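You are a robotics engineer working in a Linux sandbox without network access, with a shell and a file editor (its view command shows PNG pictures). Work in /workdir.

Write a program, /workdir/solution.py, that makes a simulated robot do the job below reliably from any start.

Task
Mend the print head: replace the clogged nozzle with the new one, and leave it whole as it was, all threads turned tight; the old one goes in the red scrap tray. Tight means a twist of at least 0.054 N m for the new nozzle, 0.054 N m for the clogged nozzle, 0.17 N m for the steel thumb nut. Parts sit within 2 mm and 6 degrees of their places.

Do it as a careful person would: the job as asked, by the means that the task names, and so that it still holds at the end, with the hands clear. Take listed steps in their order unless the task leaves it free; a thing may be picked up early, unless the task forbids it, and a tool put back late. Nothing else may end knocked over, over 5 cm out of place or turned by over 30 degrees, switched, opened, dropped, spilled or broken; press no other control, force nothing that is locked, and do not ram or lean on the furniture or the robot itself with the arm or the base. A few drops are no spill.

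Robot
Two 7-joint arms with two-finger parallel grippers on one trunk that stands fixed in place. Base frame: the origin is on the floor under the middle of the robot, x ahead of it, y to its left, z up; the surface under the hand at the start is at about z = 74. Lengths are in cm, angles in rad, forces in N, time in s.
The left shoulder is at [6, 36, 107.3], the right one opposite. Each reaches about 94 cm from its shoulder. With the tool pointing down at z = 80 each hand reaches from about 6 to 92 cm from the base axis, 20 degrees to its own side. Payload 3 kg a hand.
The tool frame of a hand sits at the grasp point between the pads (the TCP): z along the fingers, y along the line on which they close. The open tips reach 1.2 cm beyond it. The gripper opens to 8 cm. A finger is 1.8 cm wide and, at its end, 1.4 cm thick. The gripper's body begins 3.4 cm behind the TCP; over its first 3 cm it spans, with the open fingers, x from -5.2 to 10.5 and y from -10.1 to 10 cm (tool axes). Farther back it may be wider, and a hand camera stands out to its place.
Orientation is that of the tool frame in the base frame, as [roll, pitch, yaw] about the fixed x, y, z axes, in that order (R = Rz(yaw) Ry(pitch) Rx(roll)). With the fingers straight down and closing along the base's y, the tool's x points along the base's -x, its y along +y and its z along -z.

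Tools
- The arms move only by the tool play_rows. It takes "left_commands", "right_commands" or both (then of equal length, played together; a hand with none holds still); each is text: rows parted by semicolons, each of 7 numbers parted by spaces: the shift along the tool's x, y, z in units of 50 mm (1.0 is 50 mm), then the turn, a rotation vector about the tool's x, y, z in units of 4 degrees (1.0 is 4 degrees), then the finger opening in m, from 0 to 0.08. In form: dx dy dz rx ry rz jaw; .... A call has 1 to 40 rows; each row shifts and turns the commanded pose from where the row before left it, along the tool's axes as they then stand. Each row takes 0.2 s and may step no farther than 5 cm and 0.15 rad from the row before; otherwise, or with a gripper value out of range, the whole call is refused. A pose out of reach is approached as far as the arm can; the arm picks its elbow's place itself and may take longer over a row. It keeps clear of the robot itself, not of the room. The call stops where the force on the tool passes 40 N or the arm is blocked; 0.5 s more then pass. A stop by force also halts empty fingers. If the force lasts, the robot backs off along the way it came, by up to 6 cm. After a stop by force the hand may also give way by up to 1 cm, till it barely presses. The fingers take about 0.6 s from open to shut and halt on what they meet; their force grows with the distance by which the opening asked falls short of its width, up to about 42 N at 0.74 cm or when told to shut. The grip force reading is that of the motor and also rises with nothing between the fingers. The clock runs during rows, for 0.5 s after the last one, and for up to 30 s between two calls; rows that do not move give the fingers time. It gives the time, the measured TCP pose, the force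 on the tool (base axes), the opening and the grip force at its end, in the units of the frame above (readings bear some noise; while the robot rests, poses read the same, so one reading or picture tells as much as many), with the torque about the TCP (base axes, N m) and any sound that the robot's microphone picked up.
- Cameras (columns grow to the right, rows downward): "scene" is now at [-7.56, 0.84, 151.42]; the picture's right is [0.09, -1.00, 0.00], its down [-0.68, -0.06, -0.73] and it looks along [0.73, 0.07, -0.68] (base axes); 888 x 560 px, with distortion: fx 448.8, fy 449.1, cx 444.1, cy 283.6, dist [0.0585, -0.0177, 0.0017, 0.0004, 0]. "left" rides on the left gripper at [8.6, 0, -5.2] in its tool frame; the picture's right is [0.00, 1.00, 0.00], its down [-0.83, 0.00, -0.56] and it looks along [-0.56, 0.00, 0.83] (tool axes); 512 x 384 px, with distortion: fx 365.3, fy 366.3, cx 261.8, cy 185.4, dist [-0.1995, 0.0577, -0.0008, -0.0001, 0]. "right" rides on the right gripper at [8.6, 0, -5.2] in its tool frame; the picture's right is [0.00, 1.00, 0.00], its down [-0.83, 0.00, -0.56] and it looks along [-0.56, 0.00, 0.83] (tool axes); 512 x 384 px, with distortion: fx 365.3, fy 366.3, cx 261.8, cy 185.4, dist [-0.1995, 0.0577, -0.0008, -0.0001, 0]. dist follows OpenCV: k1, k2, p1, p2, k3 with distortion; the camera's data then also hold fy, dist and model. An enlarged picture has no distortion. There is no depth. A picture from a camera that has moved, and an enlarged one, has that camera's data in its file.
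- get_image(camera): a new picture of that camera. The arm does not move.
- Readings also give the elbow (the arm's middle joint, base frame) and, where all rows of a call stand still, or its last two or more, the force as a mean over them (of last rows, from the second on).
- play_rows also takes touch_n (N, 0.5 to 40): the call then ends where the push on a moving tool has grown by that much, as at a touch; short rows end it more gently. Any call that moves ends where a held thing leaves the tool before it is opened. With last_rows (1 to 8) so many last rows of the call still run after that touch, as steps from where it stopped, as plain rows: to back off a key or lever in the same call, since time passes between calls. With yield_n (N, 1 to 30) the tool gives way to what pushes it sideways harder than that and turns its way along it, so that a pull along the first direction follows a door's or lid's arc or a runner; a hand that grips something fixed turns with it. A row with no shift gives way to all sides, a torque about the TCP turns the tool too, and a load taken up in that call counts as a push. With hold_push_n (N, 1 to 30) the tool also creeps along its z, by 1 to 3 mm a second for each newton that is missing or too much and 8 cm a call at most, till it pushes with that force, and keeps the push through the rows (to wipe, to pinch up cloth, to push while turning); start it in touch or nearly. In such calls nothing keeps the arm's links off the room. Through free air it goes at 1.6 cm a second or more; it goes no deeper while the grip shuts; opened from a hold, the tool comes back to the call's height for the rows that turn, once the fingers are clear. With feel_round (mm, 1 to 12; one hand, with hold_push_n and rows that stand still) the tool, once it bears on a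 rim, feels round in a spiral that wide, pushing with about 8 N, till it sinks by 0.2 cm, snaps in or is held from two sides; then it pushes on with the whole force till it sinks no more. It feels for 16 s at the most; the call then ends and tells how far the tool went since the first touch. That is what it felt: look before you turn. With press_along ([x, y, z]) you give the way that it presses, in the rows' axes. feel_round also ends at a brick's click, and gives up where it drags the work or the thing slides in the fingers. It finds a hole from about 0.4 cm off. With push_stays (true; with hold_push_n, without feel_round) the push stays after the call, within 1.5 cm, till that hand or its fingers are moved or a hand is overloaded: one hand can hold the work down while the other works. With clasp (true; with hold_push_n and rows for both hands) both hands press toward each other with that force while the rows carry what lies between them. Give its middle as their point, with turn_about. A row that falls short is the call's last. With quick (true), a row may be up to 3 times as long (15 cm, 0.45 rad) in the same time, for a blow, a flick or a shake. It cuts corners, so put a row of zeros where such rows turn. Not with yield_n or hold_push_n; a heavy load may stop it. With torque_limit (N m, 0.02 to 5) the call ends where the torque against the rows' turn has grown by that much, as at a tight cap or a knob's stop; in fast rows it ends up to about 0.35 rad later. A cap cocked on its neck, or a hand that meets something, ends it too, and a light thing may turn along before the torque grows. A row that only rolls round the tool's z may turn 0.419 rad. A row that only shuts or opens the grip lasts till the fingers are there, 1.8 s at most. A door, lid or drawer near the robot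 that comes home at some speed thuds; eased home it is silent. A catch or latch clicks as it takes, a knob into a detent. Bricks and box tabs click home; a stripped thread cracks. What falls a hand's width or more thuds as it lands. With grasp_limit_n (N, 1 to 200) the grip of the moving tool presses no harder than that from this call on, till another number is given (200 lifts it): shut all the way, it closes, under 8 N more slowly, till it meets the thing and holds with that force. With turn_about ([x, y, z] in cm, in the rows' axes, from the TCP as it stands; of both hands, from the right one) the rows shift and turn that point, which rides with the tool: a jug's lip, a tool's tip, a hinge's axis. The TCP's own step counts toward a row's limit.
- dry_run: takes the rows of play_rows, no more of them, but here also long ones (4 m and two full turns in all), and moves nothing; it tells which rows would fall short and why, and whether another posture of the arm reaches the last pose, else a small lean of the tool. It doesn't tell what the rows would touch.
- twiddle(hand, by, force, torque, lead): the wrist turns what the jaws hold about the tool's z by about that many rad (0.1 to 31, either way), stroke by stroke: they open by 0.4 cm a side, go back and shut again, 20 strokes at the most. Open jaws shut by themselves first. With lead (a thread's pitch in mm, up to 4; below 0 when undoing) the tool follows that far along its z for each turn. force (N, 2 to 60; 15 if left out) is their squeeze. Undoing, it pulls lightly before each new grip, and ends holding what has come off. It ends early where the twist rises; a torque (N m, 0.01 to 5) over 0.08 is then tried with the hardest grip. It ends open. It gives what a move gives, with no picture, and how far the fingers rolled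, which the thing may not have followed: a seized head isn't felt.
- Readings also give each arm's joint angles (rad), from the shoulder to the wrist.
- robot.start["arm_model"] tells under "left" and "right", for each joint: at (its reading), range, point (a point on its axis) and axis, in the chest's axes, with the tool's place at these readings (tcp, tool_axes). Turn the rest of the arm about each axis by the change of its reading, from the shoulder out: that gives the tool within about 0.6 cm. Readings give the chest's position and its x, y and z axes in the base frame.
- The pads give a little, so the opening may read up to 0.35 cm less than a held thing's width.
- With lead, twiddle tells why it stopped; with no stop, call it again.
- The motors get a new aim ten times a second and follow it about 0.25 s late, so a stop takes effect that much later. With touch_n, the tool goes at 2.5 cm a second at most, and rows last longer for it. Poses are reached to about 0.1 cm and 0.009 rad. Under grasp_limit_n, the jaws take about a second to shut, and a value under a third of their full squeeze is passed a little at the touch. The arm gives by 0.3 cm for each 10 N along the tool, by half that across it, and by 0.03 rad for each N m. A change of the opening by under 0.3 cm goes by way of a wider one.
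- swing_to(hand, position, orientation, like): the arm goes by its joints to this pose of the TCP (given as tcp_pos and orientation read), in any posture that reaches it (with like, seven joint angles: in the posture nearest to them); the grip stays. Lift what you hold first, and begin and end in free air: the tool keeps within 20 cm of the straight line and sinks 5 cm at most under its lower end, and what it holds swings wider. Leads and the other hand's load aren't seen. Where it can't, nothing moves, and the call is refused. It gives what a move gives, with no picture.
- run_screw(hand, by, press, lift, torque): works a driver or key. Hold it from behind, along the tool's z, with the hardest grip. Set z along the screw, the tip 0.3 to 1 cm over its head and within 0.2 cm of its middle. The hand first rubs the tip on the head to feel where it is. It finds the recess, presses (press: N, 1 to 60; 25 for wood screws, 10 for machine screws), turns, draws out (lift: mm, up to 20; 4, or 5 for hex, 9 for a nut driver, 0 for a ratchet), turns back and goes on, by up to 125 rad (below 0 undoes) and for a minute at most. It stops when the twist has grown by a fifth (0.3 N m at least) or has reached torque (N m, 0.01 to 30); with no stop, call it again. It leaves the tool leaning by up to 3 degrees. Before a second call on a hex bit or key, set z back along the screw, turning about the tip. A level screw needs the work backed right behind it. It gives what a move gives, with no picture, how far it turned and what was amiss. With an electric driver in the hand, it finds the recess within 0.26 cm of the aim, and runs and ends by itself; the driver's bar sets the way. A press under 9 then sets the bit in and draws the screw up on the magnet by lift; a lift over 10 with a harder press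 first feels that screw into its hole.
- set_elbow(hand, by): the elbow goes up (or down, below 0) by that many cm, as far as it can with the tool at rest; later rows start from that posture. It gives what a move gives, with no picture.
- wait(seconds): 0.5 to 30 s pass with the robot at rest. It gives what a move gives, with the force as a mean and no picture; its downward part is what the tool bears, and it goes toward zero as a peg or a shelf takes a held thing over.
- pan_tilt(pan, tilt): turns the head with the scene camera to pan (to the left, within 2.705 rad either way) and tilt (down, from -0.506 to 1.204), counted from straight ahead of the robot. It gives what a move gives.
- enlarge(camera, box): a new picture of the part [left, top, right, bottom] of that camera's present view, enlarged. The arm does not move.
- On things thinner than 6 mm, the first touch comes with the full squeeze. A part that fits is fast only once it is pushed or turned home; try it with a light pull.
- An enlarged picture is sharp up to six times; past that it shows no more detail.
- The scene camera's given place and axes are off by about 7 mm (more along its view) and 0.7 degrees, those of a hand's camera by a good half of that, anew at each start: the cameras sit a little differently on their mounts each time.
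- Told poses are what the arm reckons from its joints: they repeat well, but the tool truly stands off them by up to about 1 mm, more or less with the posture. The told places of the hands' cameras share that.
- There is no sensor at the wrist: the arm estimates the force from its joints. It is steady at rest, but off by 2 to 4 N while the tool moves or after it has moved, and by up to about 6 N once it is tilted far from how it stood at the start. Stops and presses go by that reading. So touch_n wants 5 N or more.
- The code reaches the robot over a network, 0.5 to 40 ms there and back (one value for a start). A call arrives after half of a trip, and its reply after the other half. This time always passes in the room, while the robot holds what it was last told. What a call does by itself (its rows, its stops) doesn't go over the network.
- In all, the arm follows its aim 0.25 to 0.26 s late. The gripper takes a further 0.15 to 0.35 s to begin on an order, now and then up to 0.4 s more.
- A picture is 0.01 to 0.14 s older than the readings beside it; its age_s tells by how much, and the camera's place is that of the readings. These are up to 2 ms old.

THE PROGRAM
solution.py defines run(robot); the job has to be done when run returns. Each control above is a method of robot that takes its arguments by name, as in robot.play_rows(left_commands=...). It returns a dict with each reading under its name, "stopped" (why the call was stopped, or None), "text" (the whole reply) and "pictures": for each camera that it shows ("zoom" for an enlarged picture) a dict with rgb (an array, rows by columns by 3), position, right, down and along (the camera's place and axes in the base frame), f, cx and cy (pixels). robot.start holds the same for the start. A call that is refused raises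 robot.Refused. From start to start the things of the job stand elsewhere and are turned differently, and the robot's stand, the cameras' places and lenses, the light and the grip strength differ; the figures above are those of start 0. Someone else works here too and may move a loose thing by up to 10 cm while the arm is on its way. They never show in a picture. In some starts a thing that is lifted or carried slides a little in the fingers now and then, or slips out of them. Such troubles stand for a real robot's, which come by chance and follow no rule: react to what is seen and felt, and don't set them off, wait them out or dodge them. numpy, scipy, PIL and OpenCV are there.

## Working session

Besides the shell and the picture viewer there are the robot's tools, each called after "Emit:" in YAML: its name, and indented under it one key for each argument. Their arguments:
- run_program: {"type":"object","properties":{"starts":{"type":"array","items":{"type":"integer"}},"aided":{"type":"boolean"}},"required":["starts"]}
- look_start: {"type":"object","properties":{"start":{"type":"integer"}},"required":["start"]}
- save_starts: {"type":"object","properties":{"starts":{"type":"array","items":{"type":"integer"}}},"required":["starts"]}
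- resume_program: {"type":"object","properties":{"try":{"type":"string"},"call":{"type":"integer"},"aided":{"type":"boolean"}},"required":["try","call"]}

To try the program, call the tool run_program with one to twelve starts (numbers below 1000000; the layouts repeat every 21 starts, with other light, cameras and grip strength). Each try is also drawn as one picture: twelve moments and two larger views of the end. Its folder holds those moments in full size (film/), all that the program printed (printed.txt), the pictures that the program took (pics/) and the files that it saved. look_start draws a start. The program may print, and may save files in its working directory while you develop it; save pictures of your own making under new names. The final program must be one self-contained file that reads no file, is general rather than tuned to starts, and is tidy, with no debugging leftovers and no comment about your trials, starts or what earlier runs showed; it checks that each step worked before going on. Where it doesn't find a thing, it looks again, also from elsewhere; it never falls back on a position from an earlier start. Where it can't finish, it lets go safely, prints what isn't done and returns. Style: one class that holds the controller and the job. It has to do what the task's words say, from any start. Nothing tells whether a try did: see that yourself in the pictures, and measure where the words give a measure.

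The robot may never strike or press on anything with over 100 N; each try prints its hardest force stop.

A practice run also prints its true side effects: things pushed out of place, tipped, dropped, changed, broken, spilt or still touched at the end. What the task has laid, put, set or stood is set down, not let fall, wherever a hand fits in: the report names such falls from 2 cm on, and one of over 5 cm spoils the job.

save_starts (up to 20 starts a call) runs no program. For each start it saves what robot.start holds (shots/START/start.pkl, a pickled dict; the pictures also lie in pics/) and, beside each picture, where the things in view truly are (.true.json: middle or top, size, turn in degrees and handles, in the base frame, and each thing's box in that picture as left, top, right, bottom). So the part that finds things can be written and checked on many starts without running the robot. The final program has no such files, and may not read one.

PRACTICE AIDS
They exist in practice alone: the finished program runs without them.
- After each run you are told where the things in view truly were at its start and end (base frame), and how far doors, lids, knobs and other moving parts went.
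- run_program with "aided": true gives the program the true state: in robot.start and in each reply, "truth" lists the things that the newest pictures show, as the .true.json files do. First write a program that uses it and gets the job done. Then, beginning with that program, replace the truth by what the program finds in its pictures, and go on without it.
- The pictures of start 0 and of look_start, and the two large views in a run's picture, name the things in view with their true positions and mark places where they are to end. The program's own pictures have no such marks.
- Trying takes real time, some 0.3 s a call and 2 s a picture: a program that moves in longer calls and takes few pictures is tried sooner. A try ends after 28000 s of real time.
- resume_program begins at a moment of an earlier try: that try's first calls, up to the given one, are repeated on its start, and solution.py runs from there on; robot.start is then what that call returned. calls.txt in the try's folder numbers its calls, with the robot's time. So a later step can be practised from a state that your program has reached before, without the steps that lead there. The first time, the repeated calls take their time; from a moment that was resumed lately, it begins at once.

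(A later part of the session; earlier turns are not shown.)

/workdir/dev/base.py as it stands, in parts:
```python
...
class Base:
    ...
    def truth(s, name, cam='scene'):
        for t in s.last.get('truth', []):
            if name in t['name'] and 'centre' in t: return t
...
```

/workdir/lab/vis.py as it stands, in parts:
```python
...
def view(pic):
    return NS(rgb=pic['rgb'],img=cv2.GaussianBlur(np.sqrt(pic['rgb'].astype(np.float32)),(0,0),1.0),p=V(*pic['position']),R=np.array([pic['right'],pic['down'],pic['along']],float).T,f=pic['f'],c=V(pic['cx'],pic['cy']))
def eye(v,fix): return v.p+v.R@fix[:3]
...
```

View /workdir/tmp/m.png

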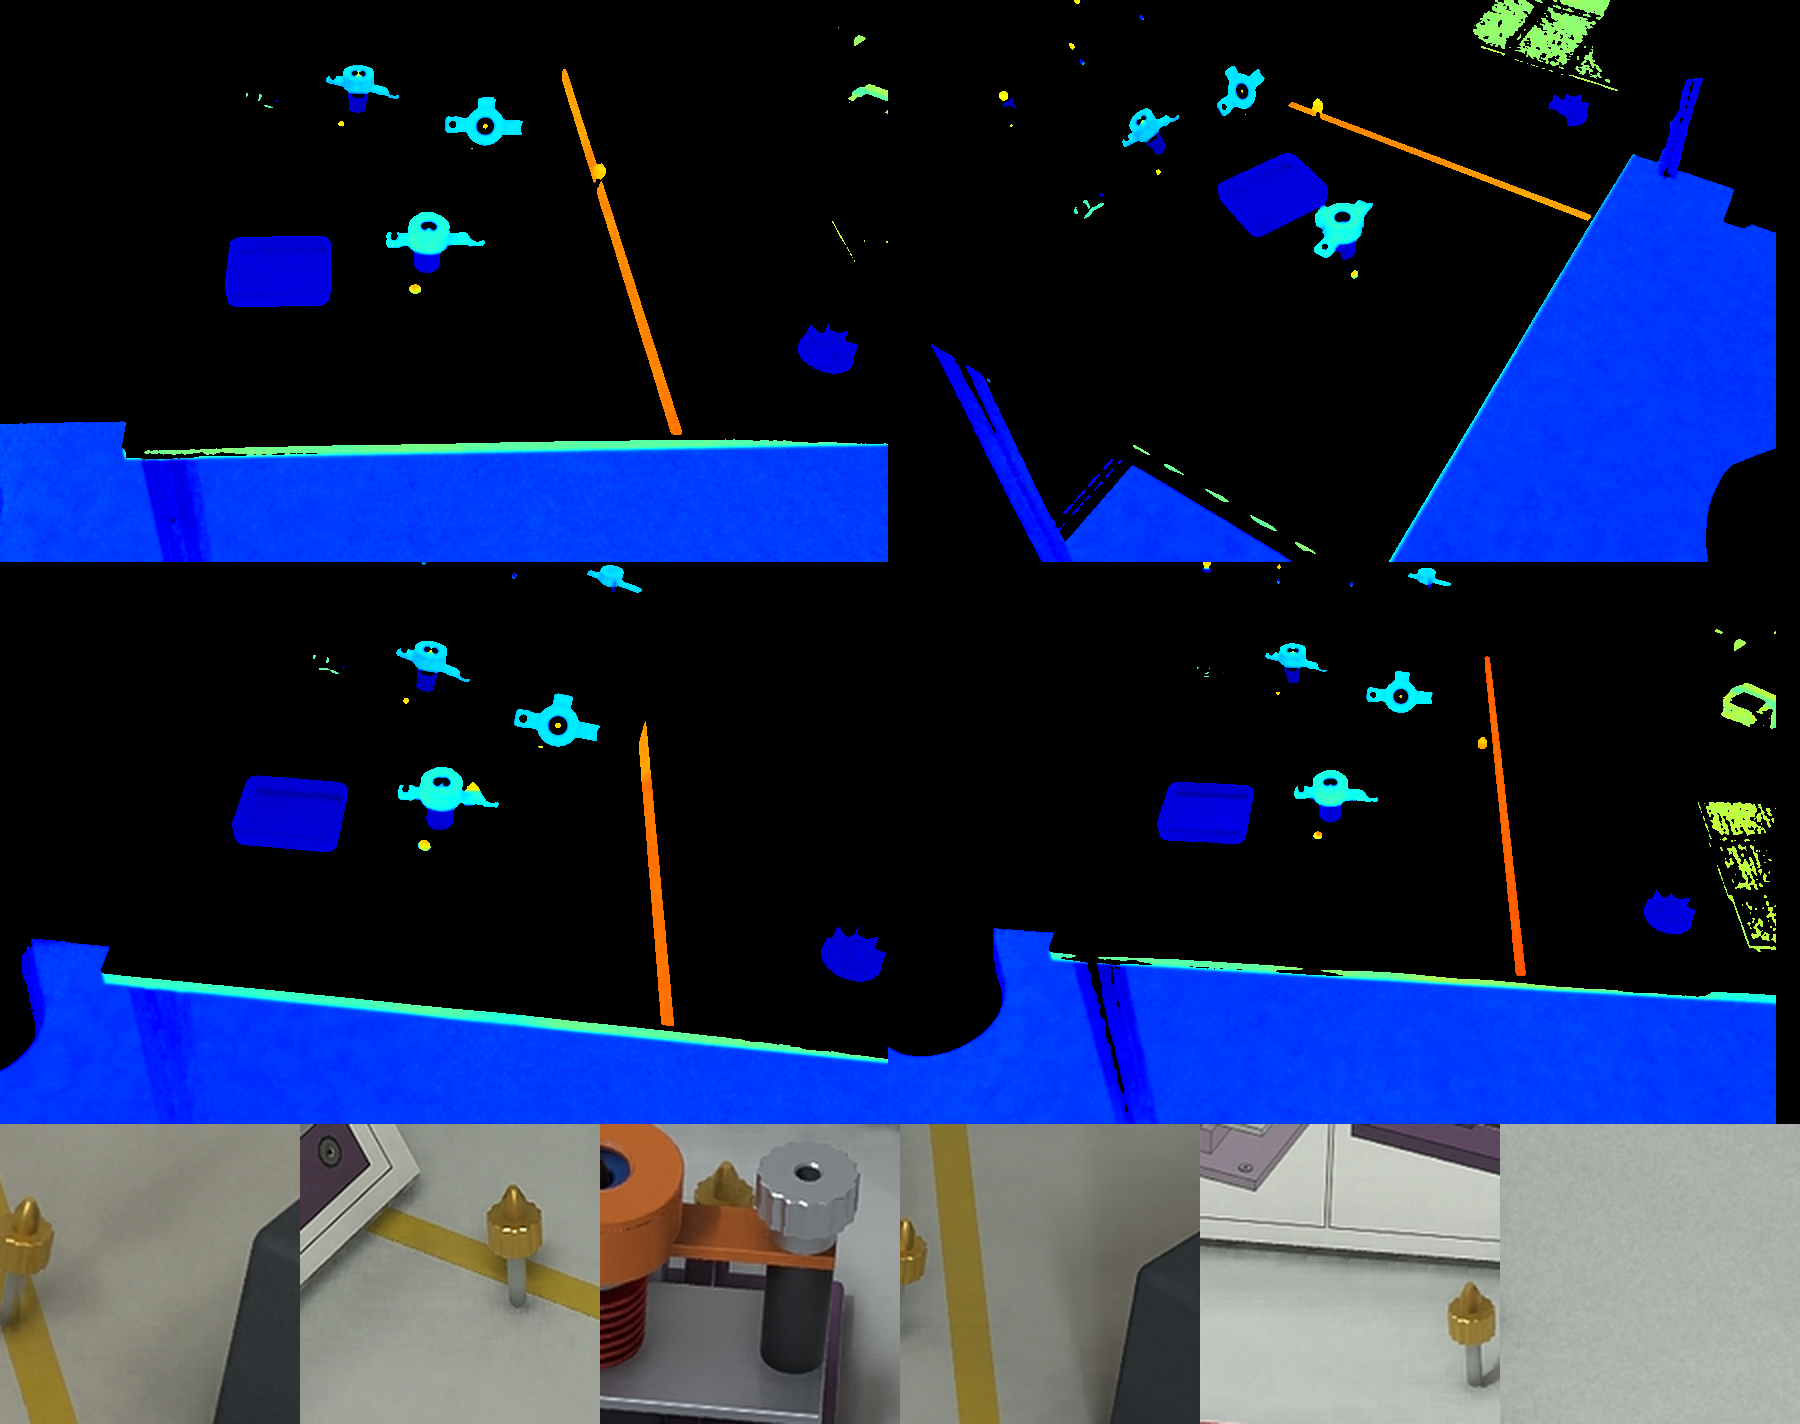

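```bash
mkdir -p /workdir/src && cd /workdir/src && cat > 0_head.py <<'E'
"""Replaces the clogged nozzle of a print head and puts the head together again.

Lengths are in cm, angles in rad. A pose is a pair (position, rotation matrix).
"""
from types import SimpleNamespace as Record

import cv2
import numpy as np
from scipy.optimize import least_squares
from scipy.spatial.transform import Rotation

DEG = np.pi / 180
UP = np.array([0.0, 0.0, 1.0])
SIDE = {'left': -1, 'right': 1}
ANY, STEEL, BLACK, RED, ORANGE, BRASS, BLUE, PURPLE = range(8)


# ---------------------------------------------------------------- geometry

def vec(*values):
    return np.array(values, float)


def turn(rotvec):
    return cv2.Rodrigues(np.asarray(rotvec, float))[0]


def angle_between(a, b):
    return np.linalg.norm(Rotation.from_matrix(a.T @ b).as_rotvec())


def wrap(angle, period=2 * np.pi):
    return (angle + period / 2) % period - period / 2


def heading(direction):
    return np.arctan2(direction[1], direction[0])


def attitude(yaw, pitch=0.0):
    """Tool axes. At yaw 0 the camera is on the robot's side; a pitch above 0 raises it."""
    return turn(yaw * UP) @ np.diag([-1.0, 1.0, -1.0]) @ turn([0, pitch, 0])


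def to_world(pose, points):
    return points @ pose[1].T + pose[0]


def to_local(pose, points):
    return (points - pose[0]) @ pose[1]


def compose(pose, inner):
    return to_world(pose, inner[0]), pose[1] @ inner[1]


def relative(pose, other):
    return to_local(pose, other[0]), pose[1].T @ other[1]


def cylinder(r, z0, z1, colour=ANY, x=0, y=0, top=None):
    return x, y, 0, 0, r, r if top is None else top, z0, z1, colour


def block(x0, x1, y0, y1, z0, z1, colour=ANY, r=0):
    return (x0 + x1) / 2, (y0 + y1) / 2, (x1 - x0) / 2 - r, (y1 - y0) / 2 - r, r, r, z0, z1, colour


def shape(solids, holes=(), **facts):
    """Solids are upright prisms with rounded corners; holes are flat ones that only add an edge."""
    return Record(solids=np.array(solids, float), holes=np.array(holes, float).reshape(-1, 9), **facts)


def distance(solids, points):
    """Signed distance from each point to the nearest of the solids."""
    x, y, half_x, half_y, r0, r1, z0, z1 = solids.T[:8].astype(np.float32)
    px, py, pz = np.moveaxis(points.astype(np.float32)[..., None], -2, 0)
    qx, qy = np.abs(px - x) - half_x, np.abs(py - y) - half_y
    radius = r0 + (r1 - r0) * np.clip((pz - z0) / (z1 - z0 + 1e-6), 0, 1)
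    flat = np.hypot(np.maximum(qx, 0), np.maximum(qy, 0)) + np.minimum(np.maximum(qx, qy), 0) - radius
    tall = np.maximum(z0 - pz, pz - z1)
    return (np.hypot(np.maximum(flat, 0), np.maximum(tall, 0)) + np.minimum(np.maximum(flat, tall), 0)).min(-1)


def rim(solid, step, level):
    """Points and tangents round a solid, at a level from 0 (foot) to 1 (top)."""
    x, y, half_x, half_y, r0, r1, z0, z1 = solid[:8]
    points, tangents = [], []
    for k, signs in enumerate(((1, 1), (-1, 1), (-1, -1), (1, -1))):
        corner = vec(x, y) + vec(half_x, half_y) * signs
        arc, side = max(3, int(1.6 * r0 / step)) if r0 else 1, int(2 * (half_x, half_y)[k % 2] / step)
        a = np.r_[k + (np.arange(arc) + 0.5) / arc, np.full(side, k + 1)] * np.pi / 2
        run = np.r_[np.zeros(arc), (np.arange(side) + 0.5) / max(side, 1) * 2 * (half_x, half_y)[k % 2]]
        along = np.c_[-np.sin(a), np.cos(a)]
        points.append(corner + (r0 + level * (r1 - r0)) * np.c_[np.cos(a), np.sin(a)] + run[:, None] * along)
        tangents.append(along)
    points, tangents = np.vstack(points), np.vstack(tangents)
    return np.c_[points, np.full(len(points), z0 + level * (z1 - z0))], np.c_[tangents, np.zeros(len(points))]


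def outline(thing, eye, step):
    """Points and tangents of the edges that a shape may show to an eye, in its own frame."""
    edges = [rim(hole, step / 2, 1) for hole in thing.holes]
    for solid in thing.solids:
        foot, top = rim(solid, step, 0), rim(solid, step, 1)
        edges += [foot, top]
        bearing = wrap(heading((foot[0] - eye).T) - heading(solid[:2] - eye[:2]))
        count = int((solid[7] - solid[6]) / step)
        for k in (bearing.argmin(), bearing.argmax()) if count else ():
            rise = top[0][k] - foot[0][k]
            edges.append((foot[0][k] + np.outer((np.arange(count) + 0.5) / count, rise),
                          np.tile(rise / np.linalg.norm(rise), (count, 1))))
    return [np.vstack(column) for column in zip(*edges)]


def skin(thing, step):
    """Points spread over the faces of a shape, and the colour that each should have."""
    points, colours = [], []
    for solid in thing.solids:
        count = max(1, int((solid[7] - solid[6]) / step))
        rings = [rim(solid, step, (k + 0.5) / count)[0] for k in range(count)]
        for level in (0, 1):
            edge = rim(solid, step, level)[0]
            rings += [edge.mean(0) + share * (edge - edge.mean(0))[::skip] for share, skip in ((0.8, 1), (0.5, 2))]
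        points += rings
        colours += [solid[8]] * sum(map(len, rings))
    points, colours = np.vstack(points), np.array(colours, int)
    for hole in thing.holes[thing.holes[:, 4] < 0.95 * thing.holes[:, 2:5].sum(1).max(initial=0) + 1]:
        keep = distance(hole[None], points) > 0.05 if hole[2] == 0 else slice(None)
        points, colours = points[keep], colours[keep]
    return points, colours


def hidden(bodies, eye, points):
    """Which points lie behind one of the bodies, each a pair (shape, pose), as seen from the eye."""
    sight = eye - points
    sight /= np.linalg.norm(sight, axis=1)[:, None]
    depths = np.r_[np.arange(0.06, 0.8, 0.12), np.arange(0.8, 8, 0.3)]
    probes = points[:, None] + sight[:, None] * depths[:, None]
    covered = np.zeros(len(points), bool)
    for thing, pose in bodies:
        covered[~covered] = (distance(thing.solids, to_local(pose, probes[~covered])) < -0.02).any(1)
    return covered


# ---------------------------------------------------------------- the things

def nozzle(name, colour):
    return shape([cylinder(0.25, 0, 2, STEEL), cylinder(0.72, 2, 3, colour), cylinder(0.37, 3, 3.45, colour),
                  cylinder(0.37, 3.45, 4, colour, top=0.12)],
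                 name=name, colour=colour, size=4.0, seat=vec(0, 0, 4.4), grip=vec(0, 0, 2.5), depth=0.95,
                 width=1.42, opening=2.3, squeeze=20, lead=0.1, turns=4.0, stroke=144 * DEG)


OLD = nozzle('clogged nozzle', BLACK)
NEW = nozzle('new nozzle', BRASS)
NUT = shape([cylinder(0.75, 0, 0.7, STEEL), cylinder(1.15, 0.7, 1.9, STEEL)],
            [cylinder(0.28, 1.9, 1.9), cylinder(0.28, 0, 0)],
            name='thumb nut', colour=STEEL, size=2.6, seat=vec(0, -5, 6.6), grip=vec(0, 0, 1.3), depth=0.6,
            width=2.3, opening=3.1, squeeze=20, lead=0.08, turns=6.25, stroke=96 * DEG)
COVER = shape([cylinder(1.3, 0, 2.3, BLUE)], [cylinder(0.5, 2.3, 2.3), cylinder(1.0, 0, 0)],
              name='heater cover', colour=BLUE, size=3.0, seat=vec(0, 0, 5.5), grip=vec(0, 0, 1.4), depth=0.6,
              width=2.58, opening=3.6, squeeze=15)
DUCT = shape([cylinder(2.1, 0, 2, ORANGE), block(-0.8, 0.8, -5.85, 4.25, 0, 0.4, ORANGE),
              block(1.5, 3, -0.9, 0.9, 0, 1.55, ORANGE)],
             [cylinder(0.9, 2, 2), cylinder(0.32, 0.4, 0.4, y=-5), cylinder(0.46, 0.4, 0.4, y=3.4),
              cylinder(1.6, 0, 0)],
             name='cooling duct', colour=ORANGE, size=10.0, seat=vec(0, 0, 6.2), grip=vec(0.45, 0, 1.4), depth=0.6,
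             width=5.05, opening=6.5, squeeze=20)
TRAY = shape([block(-4.25, 4.25, -5.25, 5.25, 0, 2.5, RED, r=1)], [block(-3.95, 3.95, -4.95, 4.95, 2.5, 2.5, r=0.7)],
             name='scrap tray', colour=RED, size=11.0)
FRAME = shape([block(-4, 5.4, -6, 6, 0, 0.6, PURPLE), block(-2.2, 2.2, -5.9, 4.2, 2.4, 2.8, STEEL),
               block(2.4, 4.35, -1.8, 1.8, 0.6, 4), block(-1.7, 1.7, 2.8, 4, 2.8, 6.2, BLACK, r=0.15),
               cylinder(0.4, 6.2, 7, STEEL, y=3.4), cylinder(0.7, 2.8, 6.2, BLACK, y=-5),
               cylinder(0.25, 6.2, 7.7, STEEL, y=-5), cylinder(1.3, 2.8, 5.3, RED),
               cylinder(0.97, 5.5, 6.4, BRASS)],
              [cylinder(0.3, 6.4, 6.4)], name='print head', colour=ORANGE, size=13.0)


def assembly(parts):
    """The print head with these parts in their seats."""
    def seated(rows, part):
        return rows + np.r_[part.seat[:2], 0, 0, 0, 0, part.seat[2], part.seat[2], 0]
    return shape(np.vstack([FRAME.solids] + [seated(part.solids, part) for part in parts]),
                 np.vstack([FRAME.holes] + [seated(part.holes, part) for part in parts]),
                 name=FRAME.name, colour=ORANGE if DUCT in parts else PURPLE, size=FRAME.size)


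# ---------------------------------------------------------------- pictures

def make_view(picture, tool=np.eye(3), fix=np.zeros(6)):
    """A pinhole picture; fix is the camera's error of place and turn, in the axes of tool."""
    rgb = np.asarray(picture['rgb'])
    axes = np.array([picture['right'], picture['down'], picture['along']], float).T
    view = Record(rgb=rgb, tone=cv2.GaussianBlur(np.sqrt(rgb.astype(np.float32)), (0, 0), 1), tool=tool,
                  told=(vec(*picture['position']), axes), f=picture['f'], centre=vec(picture['cx'], picture['cy']),
                  blockers=[])
    return corrected(view, fix)


def corrected(view, fix):
    view.pose = view.told[0] + view.tool @ fix[:3], turn(view.tool @ fix[3:]) @ view.told[1]
    return view


def project(view, points):
    local = to_local(view.pose, points)
    return view.centre + view.f * local[..., :2] / np.maximum(local[..., 2:], 0.5)


def on_plane(view, pixels, z):
    """Where the rays of these pixels meet the level z."""
    flat = (np.asarray(pixels, float) - view.centre) / view.f
    rays = np.concatenate([flat, np.ones_like(flat[..., :1])], -1) @ view.pose[1].T
    return view.pose[0] + rays * (z - view.pose[0][2]) / np.minimum(rays[..., 2:], -0.02)


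def pixels_per_cm(view, point):
    return view.f / max(to_local(view.pose, point)[2], 3)


def palette(view):
    """One mask for each colour, after a white balance on the grey bench."""
    if not hasattr(view, 'masks'):
        rgb = cv2.GaussianBlur(view.rgb.astype(np.float32), (0, 0), 1)
        some = rgb[::4, ::4].reshape(-1, 3)
        grey = some[(some.min(1) > 0.72 * some.max(1)) & (some.max(1) > 70) & (some.max(1) < 250)]
        white = np.median(grey, 0) if len(grey) > 200 else np.full(3, 150)
        hue, sat, val = cv2.split(cv2.cvtColor(rgb / np.float32(white), cv2.COLOR_RGB2HSV))
        view.hsv = hue, sat, val
        view.masks = np.array([val >= 0, (sat < 0.3) & (val > 0.35), val < 0.55,
                               ((hue > 345) | (hue < 8)) & (sat > 0.4), (hue > 12) & (hue < 31) & (sat > 0.4),
                               (hue > 31) & (hue < 58) & (sat > 0.4), (hue > 195) & (hue < 240) & (sat > 0.5),
                               (hue > 255) & (hue < 325) & (sat > 0.17)])
    return view.masks


def visible_edges(view, thing, pose, step):
    points, tangents = outline(thing, to_local(pose, view.pose[0]), step)
    keep = ~hidden([(thing, pose)] + view.blockers, view.pose[0], to_world(pose, points))
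    return points[keep], tangents[keep]


def edge_normals(view, pose, points, tangents):
    pixels = project(view, to_world(pose, points))
    along = project(view, to_world(pose, points + 0.01 * tangents)) - pixels
    along /= np.linalg.norm(along, axis=1)[:, None] + 1e-9
    return pixels, along[:, ::-1] * [-1, 1]


def search(view, thing, poses, radius):
    """Slides each of the poses over the picture by up to radius; gives the best (score, pose)."""
    middle = vec(0, 0, thing.solids[:, 7].max() / 2)
    scale = pixels_per_cm(view, to_world(poses[0], middle))
    shrink = min(1.0, 50 / thing.size / scale)
    reach = int(radius * scale * shrink) + 1
    half = reach + int(thing.size * scale * shrink) + 4
    origin = project(view, to_world(poses[0], middle)) * shrink - half
    warp = np.array([[shrink, 0, -origin[0]], [0, shrink, -origin[1]]])

    def window(image):
        soft = cv2.GaussianBlur(image.astype(np.float32), (0, 0), 0.5 / shrink)
        return cv2.warpAffine(soft, warp, (2 * half + 1,) * 2)

    tone, inside = window(view.tone), cv2.erode(window(np.ones(view.rgb.shape[:2])), np.ones((3, 3))) > 0.99
    gx, gy = (cv2.Sobel(tone, -1, *order) / 4 for order in ((1, 0), (0, 1)))
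    field = ((gx + 1j * gy) ** 2).sum(-1) * inside
    field /= np.abs(field) + 0.15
    masks = np.array([window(mask) if (thing.solids[:, 8] == colour).any() else 0 * tone[..., 0]
                      for colour, mask in enumerate(palette(view))])
    shifts = np.arange(-reach, reach + 1)
    faces, colours = skin(thing, thing.size / 10)
    faces, colours = faces[colours != ANY], colours[colours != ANY]

    def grid(pixels):
        u, v = np.clip(np.round(pixels * shrink - origin).astype(int), reach, 2 * half - reach).T
        return v[:, None, None] + shifts[:, None], u[:, None, None] + shifts

    best = 0.0, poses[0]
    for pose in poses:
        points, tangents = visible_edges(view, thing, pose, thing.size / 20)
        shown = ~hidden([(thing, pose)] + view.blockers, view.pose[0], to_world(pose, faces))
        if len(points) < 12 or shown.sum() < 4:
            continue
        pixels, normals = edge_normals(view, pose, points, tangents)
        edge = (field[grid(pixels)] * ((normals @ [1, -1j]) ** 2)[:, None, None]).real.mean(0)
        tint = masks[(colours[shown, None, None],) + grid(project(view, to_world(pose, faces[shown])))].mean(0)
        score = np.maximum(edge, 0) * tint
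        row, column = np.unravel_index(score.argmax(), score.shape)
        if score[row, column] > best[0]:
            centre = to_world(pose, middle)
            moved = on_plane(view, project(view, centre) + shifts[[column, row]] / shrink, centre[2])
            best = float(score[row, column]), (pose[0] + moved - centre, pose[1])
    return best


def match_edges(view, thing, pose, reach):
    """Pairs the shape's visible edge points with the picture's edges within reach of them."""
    points, tangents = visible_edges(view, thing, pose, min(thing.size / 30, 0.2))
    pixels, normals = edge_normals(view, pose, points, tangents)
    scale = pixels_per_cm(view, pose[0])
    span = max(3, int(reach * scale))
    steps = np.arange(-span - 1, span + 2)
    lines = pixels[:, None] + normals[:, None] * steps[:, None]
    inside = ((lines > 1) & (lines < vec(*view.rgb.shape[1::-1]) - 2)).all((1, 2))
    points, pixels, normals, lines = points[inside], pixels[inside], normals[inside], lines[inside]
    if len(points) < 12:
        return None
    profile = sum(cv2.remap(view.tone, np.float32(lines + aside * normals[:, None, ::-1] * [1, -1]), None,
                            cv2.INTER_LINEAR) for aside in (-2, 0, 2)) / 3
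    slope, steps = np.linalg.norm(profile[:, 2:] - profile[:, :-2], axis=-1), steps[1:-1]
    peak = np.pad((slope[:, 1:-1] >= slope[:, 2:]) & (slope[:, 1:-1] >= slope[:, :-2]), ((0, 0), (1, 1)))
    merit = peak * np.minimum(slope, 2.5) * np.exp(-(steps / span) ** 2)
    k = np.clip(merit.argmax(1), 1, len(steps) - 2)
    before, at, after = (slope[np.arange(len(k)), k + offset] for offset in (-1, 0, 1))
    offset = steps[k] + np.clip(0.5 * (before - after) / np.minimum(before - 2 * at + after, -1e-6), -0.5, 0.5)
    strength = at * (merit.max(1) > 0)
    return Record(view=view, points=points, pixels=pixels + normals * offset[:, None], normals=normals, scale=scale,
                  weight=np.clip(strength - 0.15, 0, 1), strong=strength > 0.3)


def misfit(pairs, pose):
    """How far each edge point is from its edge in the picture, in cm."""
    return ((project(pairs.view, to_world(pose, pairs.points)) - pairs.pixels) * pairs.normals).sum(1) / pairs.scale


def fit(views, thing, pose, freedom, axes=np.eye(3), reaches=(0.25, 0.12, 0.06, 0.06)):
    """Pulls a pose onto the pictures' edges; gives (share of the edges that agree, pose).

    freedom is the likely error along and about the given axes; 0 holds that direction fixed.
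    """
    freedom, pivot = np.array(freedom, float), to_world(pose, getattr(thing, 'grip', 0 * UP))
    free = freedom > 0

    def moved(values):
        change = np.zeros(6)
        change[free] = values * freedom[free]
        spin = turn(axes @ change[3:])
        return pivot + spin @ (pose[0] - pivot) + axes @ change[:3], spin @ pose[1]

    values = np.zeros(free.sum())
    for reach in reaches:
        found = [pairs for pairs in (match_edges(view, thing, moved(values), reach) for view in views) if pairs]
        if not found:
            return 0.0, pose

        def errors(trial):
            gaps = np.concatenate([pairs.weight * misfit(pairs, moved(trial)) for pairs in found]) / (reach / 4)
            return np.r_[np.sign(gaps) * np.sqrt(np.log1p(gaps ** 2)) * reach / 0.2, trial]
        values = least_squares(errors, values, max_nfev=12).x
    agree = np.concatenate([pairs.strong & (np.abs(misfit(pairs, moved(values))) < 0.04 + 1 / pairs.scale)
                            for pairs in found])
    return agree.mean(), moved(values)
E
cd ../lab && cat > lib.py <<'E'
import pickle,time,sys
exec(open('/workdir/src/0_head.py').read())
np.set_printoptions(precision=2,suppress=True,linewidth=160)
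def load(f): return pickle.load(open(f,'rb'))
def draw(v,thing,pose,im=None,s=2,col=(0,255,0),step=.12):
    if im is None: im=cv2.resize(np.ascontiguousarray(v.rgb[...,::-1]),None,fx=s,fy=s,interpolation=cv2.INTER_CUBIC)
    P,T=visible_edges(v,thing,pose,step)
    for u in project(v,to_world(pose,P)):
        if np.abs(u).max()<5000: cv2.circle(im,tuple(np.round(((u+.5)*s-.5)*16).astype(int)),12,col,-1,cv2.LINE_AA,4)
    return im
def sheet(ims,cols,out='/workdir/tmp/m.png'):
    h=max(i.shape[0] for i in ims); w=max(i.shape[1] for i in ims)
    W=np.zeros((h*((len(ims)+cols-1)//cols),w*cols,3),np.uint8)
    for k,i in enumerate(ims): W[k//cols*h:k//cols*h+i.shape[0],k%cols*w:k%cols*w+i.shape[1]]=i
    cv2.imwrite(out,W)
def tr(T,n):
    for t in T:
        if n in t['name'] and ('centre' in t or 'top' in t): return t
E
cat > t1.py <<'E'
from lib import *
def blobs(view,colour,z,least,most):
    n,lab,st,cen=cv2.connectedComponentsWithStats(palette(view)[colour].astype(np.uint8))
    out=[]
    for k in range(1,n):
        p=on_plane(view,cen[k],z); a=st[k,4]/pixels_per_cm(view,p)**2
        if least<a<most and np.hypot(*p[:2])<125: out.append(p)
    return out
H=assembly([OLD,COVER,DUCT,NUT]); ims=[]
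for s in (0,1,2,5,7,10,12,14,16,17,19,20):
    v=make_view(load(f'../runs/018_start{s}/s1.pkl')); T=load(f'../runs/018_start{s}/truth.pkl')
    t=time.time(); res=[]
    for p in blobs(v,ORANGE,81.5,6,60):
        sc,pose=search(v,H,[(vec(p[0],p[1],74),turn(a*UP)) for a in np.arange(0,360,10)*DEG],1.5)
        su,pose=fit([v],H,pose,[1,1,0,0,0,.2],reaches=(.6,.3,.15))
        res.append((sc,su,pose))
    res.sort(key=lambda r:-r[0]); hp=res[0][2]
    print(s,'head',[(round(a,2),round(b,2),p[0][:2].round(1).tolist(),round(heading(p[1][:,0])/DEG)) for a,b,p in res[:3]],tr(T,'cover') and tr(T,'cover')['centre'],round(time.time()-t,1))
    im=draw(v,H,hp,s=2,step=.3); v.blockers=[(H,hp)]
    res=[]
    for p in blobs(v,RED,75.5,20,150):
        sc,pose=search(v,TRAY,[(vec(p[0],p[1],74),turn(a*UP)) for a in np.arange(0,180,10)*DEG],3)
        su,pose=fit([v],TRAY,pose,[1,1,0,0,0,.2],reaches=(.6,.3,.15)); res.append((sc,su,pose))
    res.sort(key=lambda r:-r[0]); draw(v,TRAY,res[0][2],im,step=.3)
    print('   tray',[(round(a,2),round(b,2),p[0][:2].round(1).tolist(),round(heading(p[1][:,0])/DEG)) for a,b,p in res],tr(T,'tray')['top'])
    c=project(v,hp[0]).astype(int)*2; ims.append(im[c[1]-300:c[1]+150,c[0]-450:c[0]+250])
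sheet(ims[:6],3)
E
python3 t1.py
```

```text
Traceback (most recent call last):
  File "/workdir/lab/t1.py", line 9, in <module>
    H=assembly([OLD,COVER,DUCT,NUT]); ims=[]
  File "<string>", line 186, in assembly
ValueError: The truth value of an array with more than one element is ambiguous. Use a.any() or a.all()
```

View /workdir/tmp/m.png

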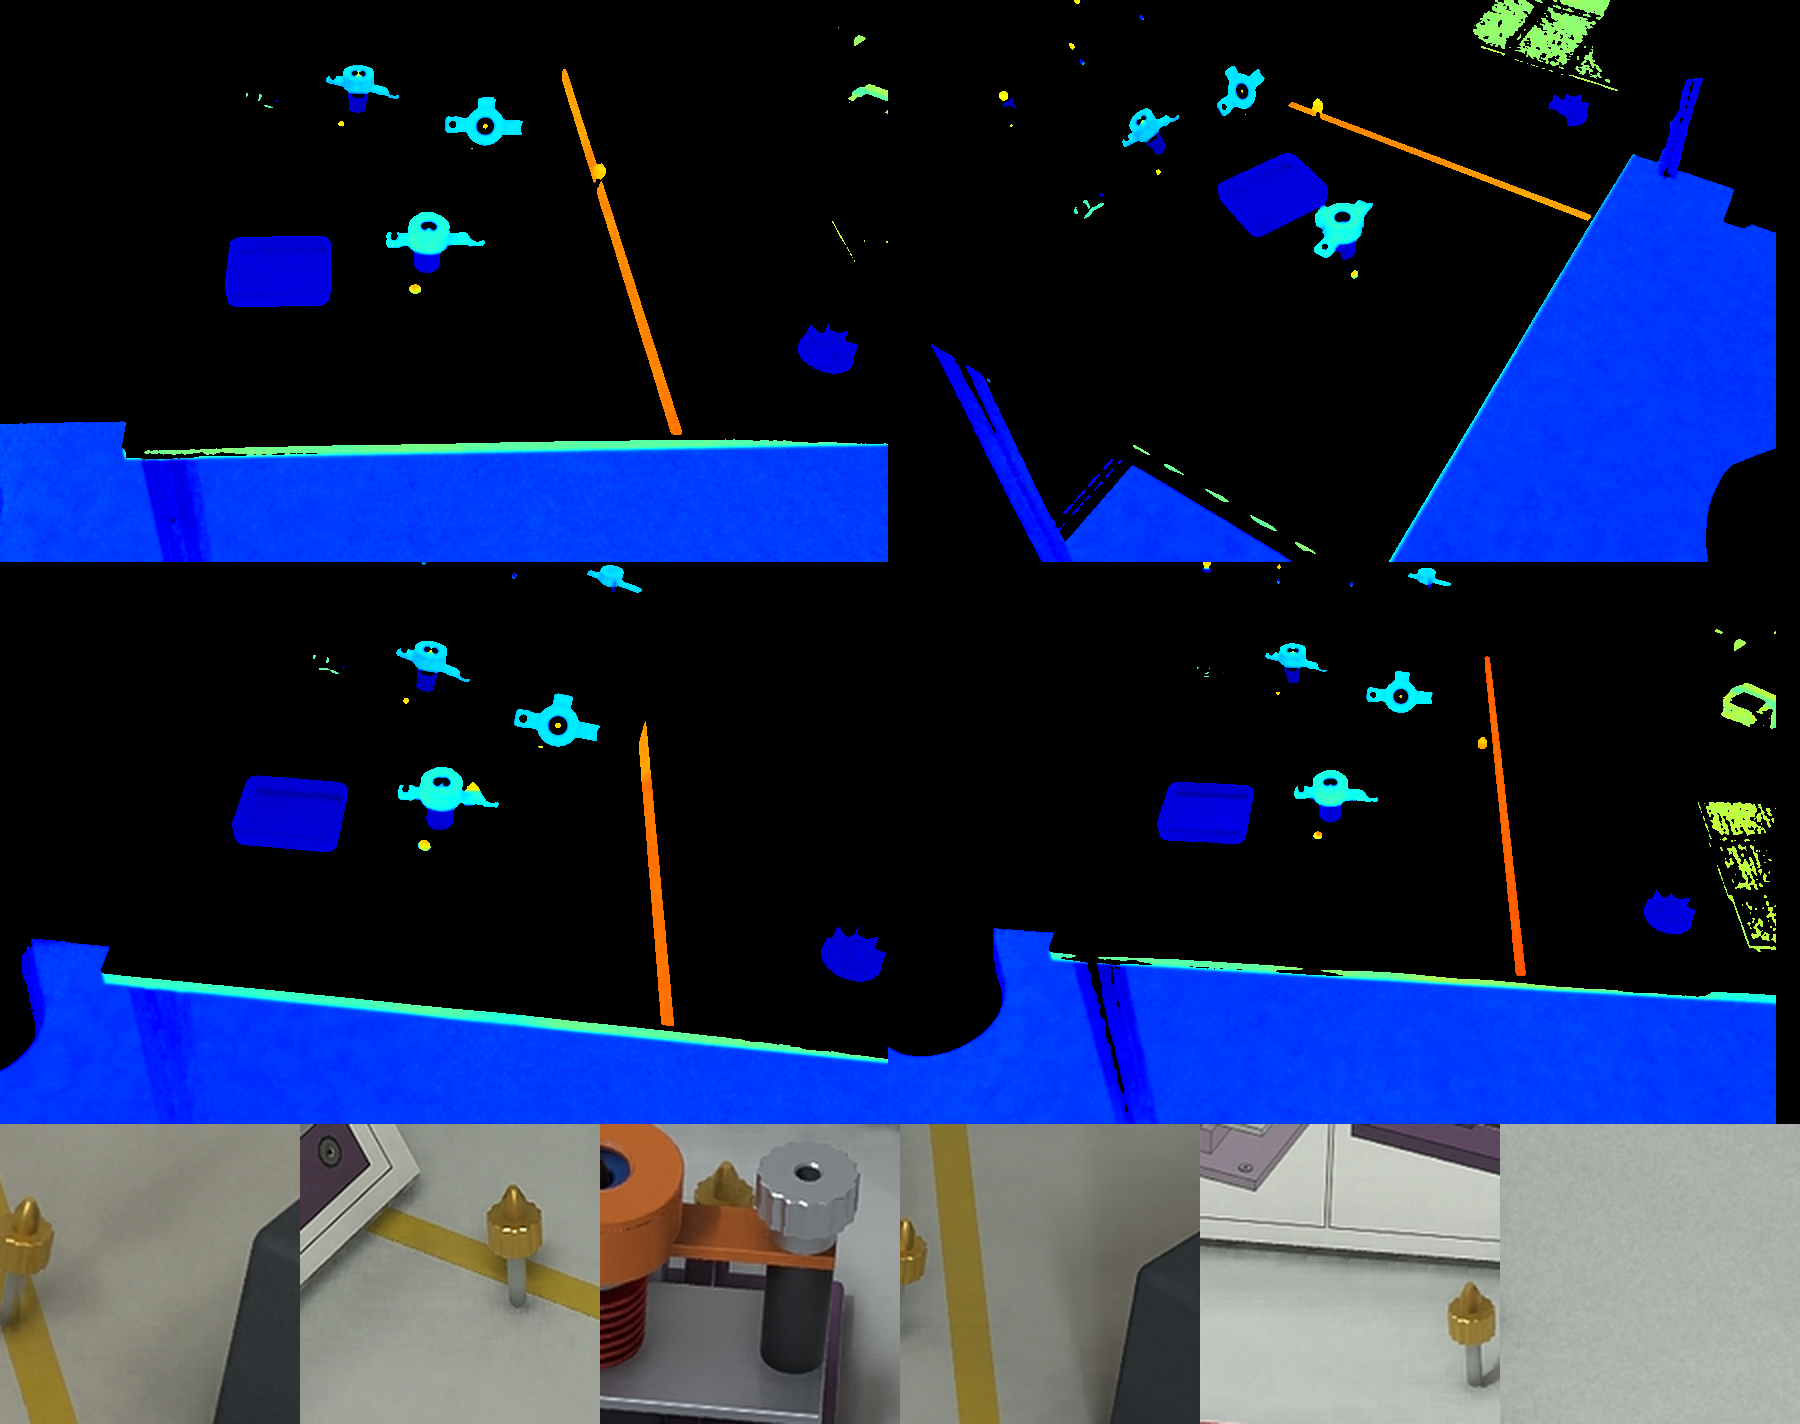

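```bash
cd /workdir/src && python3 - <<'E'
s=open('0_head.py').read()
s=s.replace('''def shape(solids, holes=(), **facts):''','''def shape(solids, holes=(), name='', **facts):''')
s=s.replace('''return Record(solids=np.array(solids, float), holes=np.array(holes, float).reshape(-1, 9), **facts)''','''return Record(name=name, solids=np.array(solids, float), holes=np.array(holes, float).reshape(-1, 9), **facts)''')
a=s.index("    for hole in thing.holes[thing.holes[:, 4]"); b=s.index("def hidden(")
s=s[:a]+'''    round_holes = thing.holes[thing.holes[:, 2] == 0]
    keep = distance(round_holes, points) > 0.05 if len(round_holes) else slice(None)
    return points[keep], colours[keep]


'''+s[b:]
open('0_head.py','w').write(s)
E
cd ../lab && python3 t1.py
```

```text
0 head [(0.47, np.float64(0.69), [73.2, 2.0], 1), (0.3, np.float64(0.46), [97.5, 4.8], -21), (0.12, np.float64(0.38), [90.2, -10.0], 0)] [76.0, 1.0, 80.7] 9.0
   tray [(0.74, np.float64(0.58), [74.4, 17.1], -1)] [77.0, 16.5, 74.4]
1 head [(0.51, np.float64(0.68), [73.0, 5.4], 0), (0.27, np.float64(0.48), [97.2, 11.2], -14), (0.11, np.float64(0.42), [91.2, -4.1], 2)] [76.0, 6.0, 80.7] 12.1
   tray [(0.77, np.float64(0.54), [74.6, 20.8], -1), (0.08, np.float64(0.3), [45.1, -26.4], -1)] [77.0, 21.5, 74.4]
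2 head [(0.53, np.float64(0.74), [77.0, -7.4], 1), (0.34, np.float64(0.68), [107.3, -0.2], -26), (0.09, np.float64(0.33), [96.4, -15.1], -39)] [76.0, -9.0, 80.7] 9.6
   tray [(0.81, np.float64(0.41), [77.8, 8.4], -1), (0.2, np.float64(0.31), [47.7, 11.2], 106), (0.11, np.float64(0.21), [48.5, -41.5], 1)] [77.0, 6.5, 74.4]
5 head [(0.38, np.float64(0.72), [61.8, -17.7], 44), (0.15, np.float64(0.42), [85.1, 1.0], 28), (0.1, np.float64(0.36), [87.7, -10.5], 60)] [60.1, -16.3, 80.7] 9.6
   tray [(0.69, np.float64(0.36), [74.8, -11.9], 22), (0.23, np.float64(0.4), [37.4, 9.6], 29)] [72.6, -10.5, 74.4]
7 head [(0.46, np.float64(0.75), [76.7, 9.8], -1), (0.35, np.float64(0.58), [102.7, 18.4], -20), (0.09, np.float64(0.37), [93.8, 2.6], -2)] [76.0, 11.0, 80.7] 8.7
   tray [(0.7, np.float64(0.55), [77.9, 24.9], 0)] [77.0, 26.5, 74.4]
10 head [(0.49, np.float64(0.74), [77.8, 6.8], 1), (0.31, np.float64(0.61), [102.0, 10.5], -27), (0.11, np.float64(0.37), [122.0, -11.4], -23)] [76.0, 6.0, 80.7] 13.1
   tray [(0.72, np.float64(0.47), [78.6, 22.2], 0), (0.09, np.float64(0.27), [49.1, -23.1], 0), (0.05, np.float64(0.28), [67.4, -30.7], 76)] [77.0, 21.5, 74.4]
12 head [(0.37, np.float64(0.7), [69.5, -8.0], 43), (0.14, np.float64(0.42), [87.2, 14.2], 38), (0.1, np.float64(0.38), [91.7, 2.7], 38)] [67.2, -9.2, 80.7] 8.5
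   tray [(0.63, np.float64(0.43), [78.8, -1.6], 40)] [75.8, -3.2, 74.4]
14 head [(0.53, np.float64(0.7), [78.0, 6.4], -2), (0.38, np.float64(0.6), [107.9, 14.0], -22), (0.1, np.float64(0.3), [99.0, -1.4], -3)] [76.0, 6.0, 80.7] 7.0
   tray [(0.78, np.float64(0.51), [79.4, 22.3], -1), (0.17, np.float64(0.15), [48.8, -31.3], -1), (0.16, np.float64(0.17), [49.2, -5.0], -1)] [77.0, 21.5, 74.4]Traceback (most recent call last):
  File "/workdir/lab/t1.py", line 11, in <module>
    v=make_view(load(f'../runs/018_start{s}/s1.pkl')); T=load(f'../runs/018_start{s}/truth.pkl')
                ~~~~^^^^^^^^^^^^^^^^^^^^^^^^^^^^^^^^
  File "/workdir/lab/lib.py", line 4, in load
    def load(f): return pickle.load(open(f,'rb'))
                                    ~~~~^^^^^^^^
FileNotFoundError: [Errno 2] No such file or directory: '../runs/018_start16/s1.pkl'
```

```bash
cd /workdir/lab && cat > t2.py <<'E'
from lib import *
def bench(view):
    palette(view); hue,sat,val=view.hsv
    soft=cv2.GaussianBlur(view.tone,(0,0),1)
    slope=np.sqrt(sum((cv2.Sobel(soft,-1,*o)/4)**2 for o in((1,0),(0,1))).sum(-1))
    plain=((sat<.16)&(val>.5)&(slope<.45)).astype(np.uint8)
    plain=cv2.morphologyEx(plain,cv2.MORPH_OPEN,np.ones((3,3)))
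    n,lab,st,cen=cv2.connectedComponentsWithStats(plain,connectivity=4)
    area=st[:,4]/np.array([pixels_per_cm(view,on_plane(view,c,74)) for c in cen])**2
    area[0]=0
    free=(area>130)[lab]
    return free,slope
ims=[]
for s in (0,2,5,7,10,12,14,17,19):
    v=make_view(load(f'../runs/018_start{s}/s1.pkl'))
    free,slope=bench(v)
    print(s,np.percentile(slope[free],[50,90,99]))
    im=v.rgb[...,::-1].copy(); im[free]=im[free]*[.6,1,.6]
    ims.append(cv2.resize(im,None,fx=.75,fy=.75,interpolation=cv2.INTER_AREA))
sheet(ims,3)
E
python3 t2.py
```

```text
0 [0.06 0.19 0.39]
2 [0.05 0.19 0.39]
5 [0.05 0.17 0.37]
7 [0.05 0.2  0.4 ]
10 [0.04 0.2  0.4 ]
12 [0.06 0.24 0.41]
14 [0.06 0.2  0.4 ]
17 [0.07 0.2  0.4 ]
19 [0.09 0.24 0.41]
```

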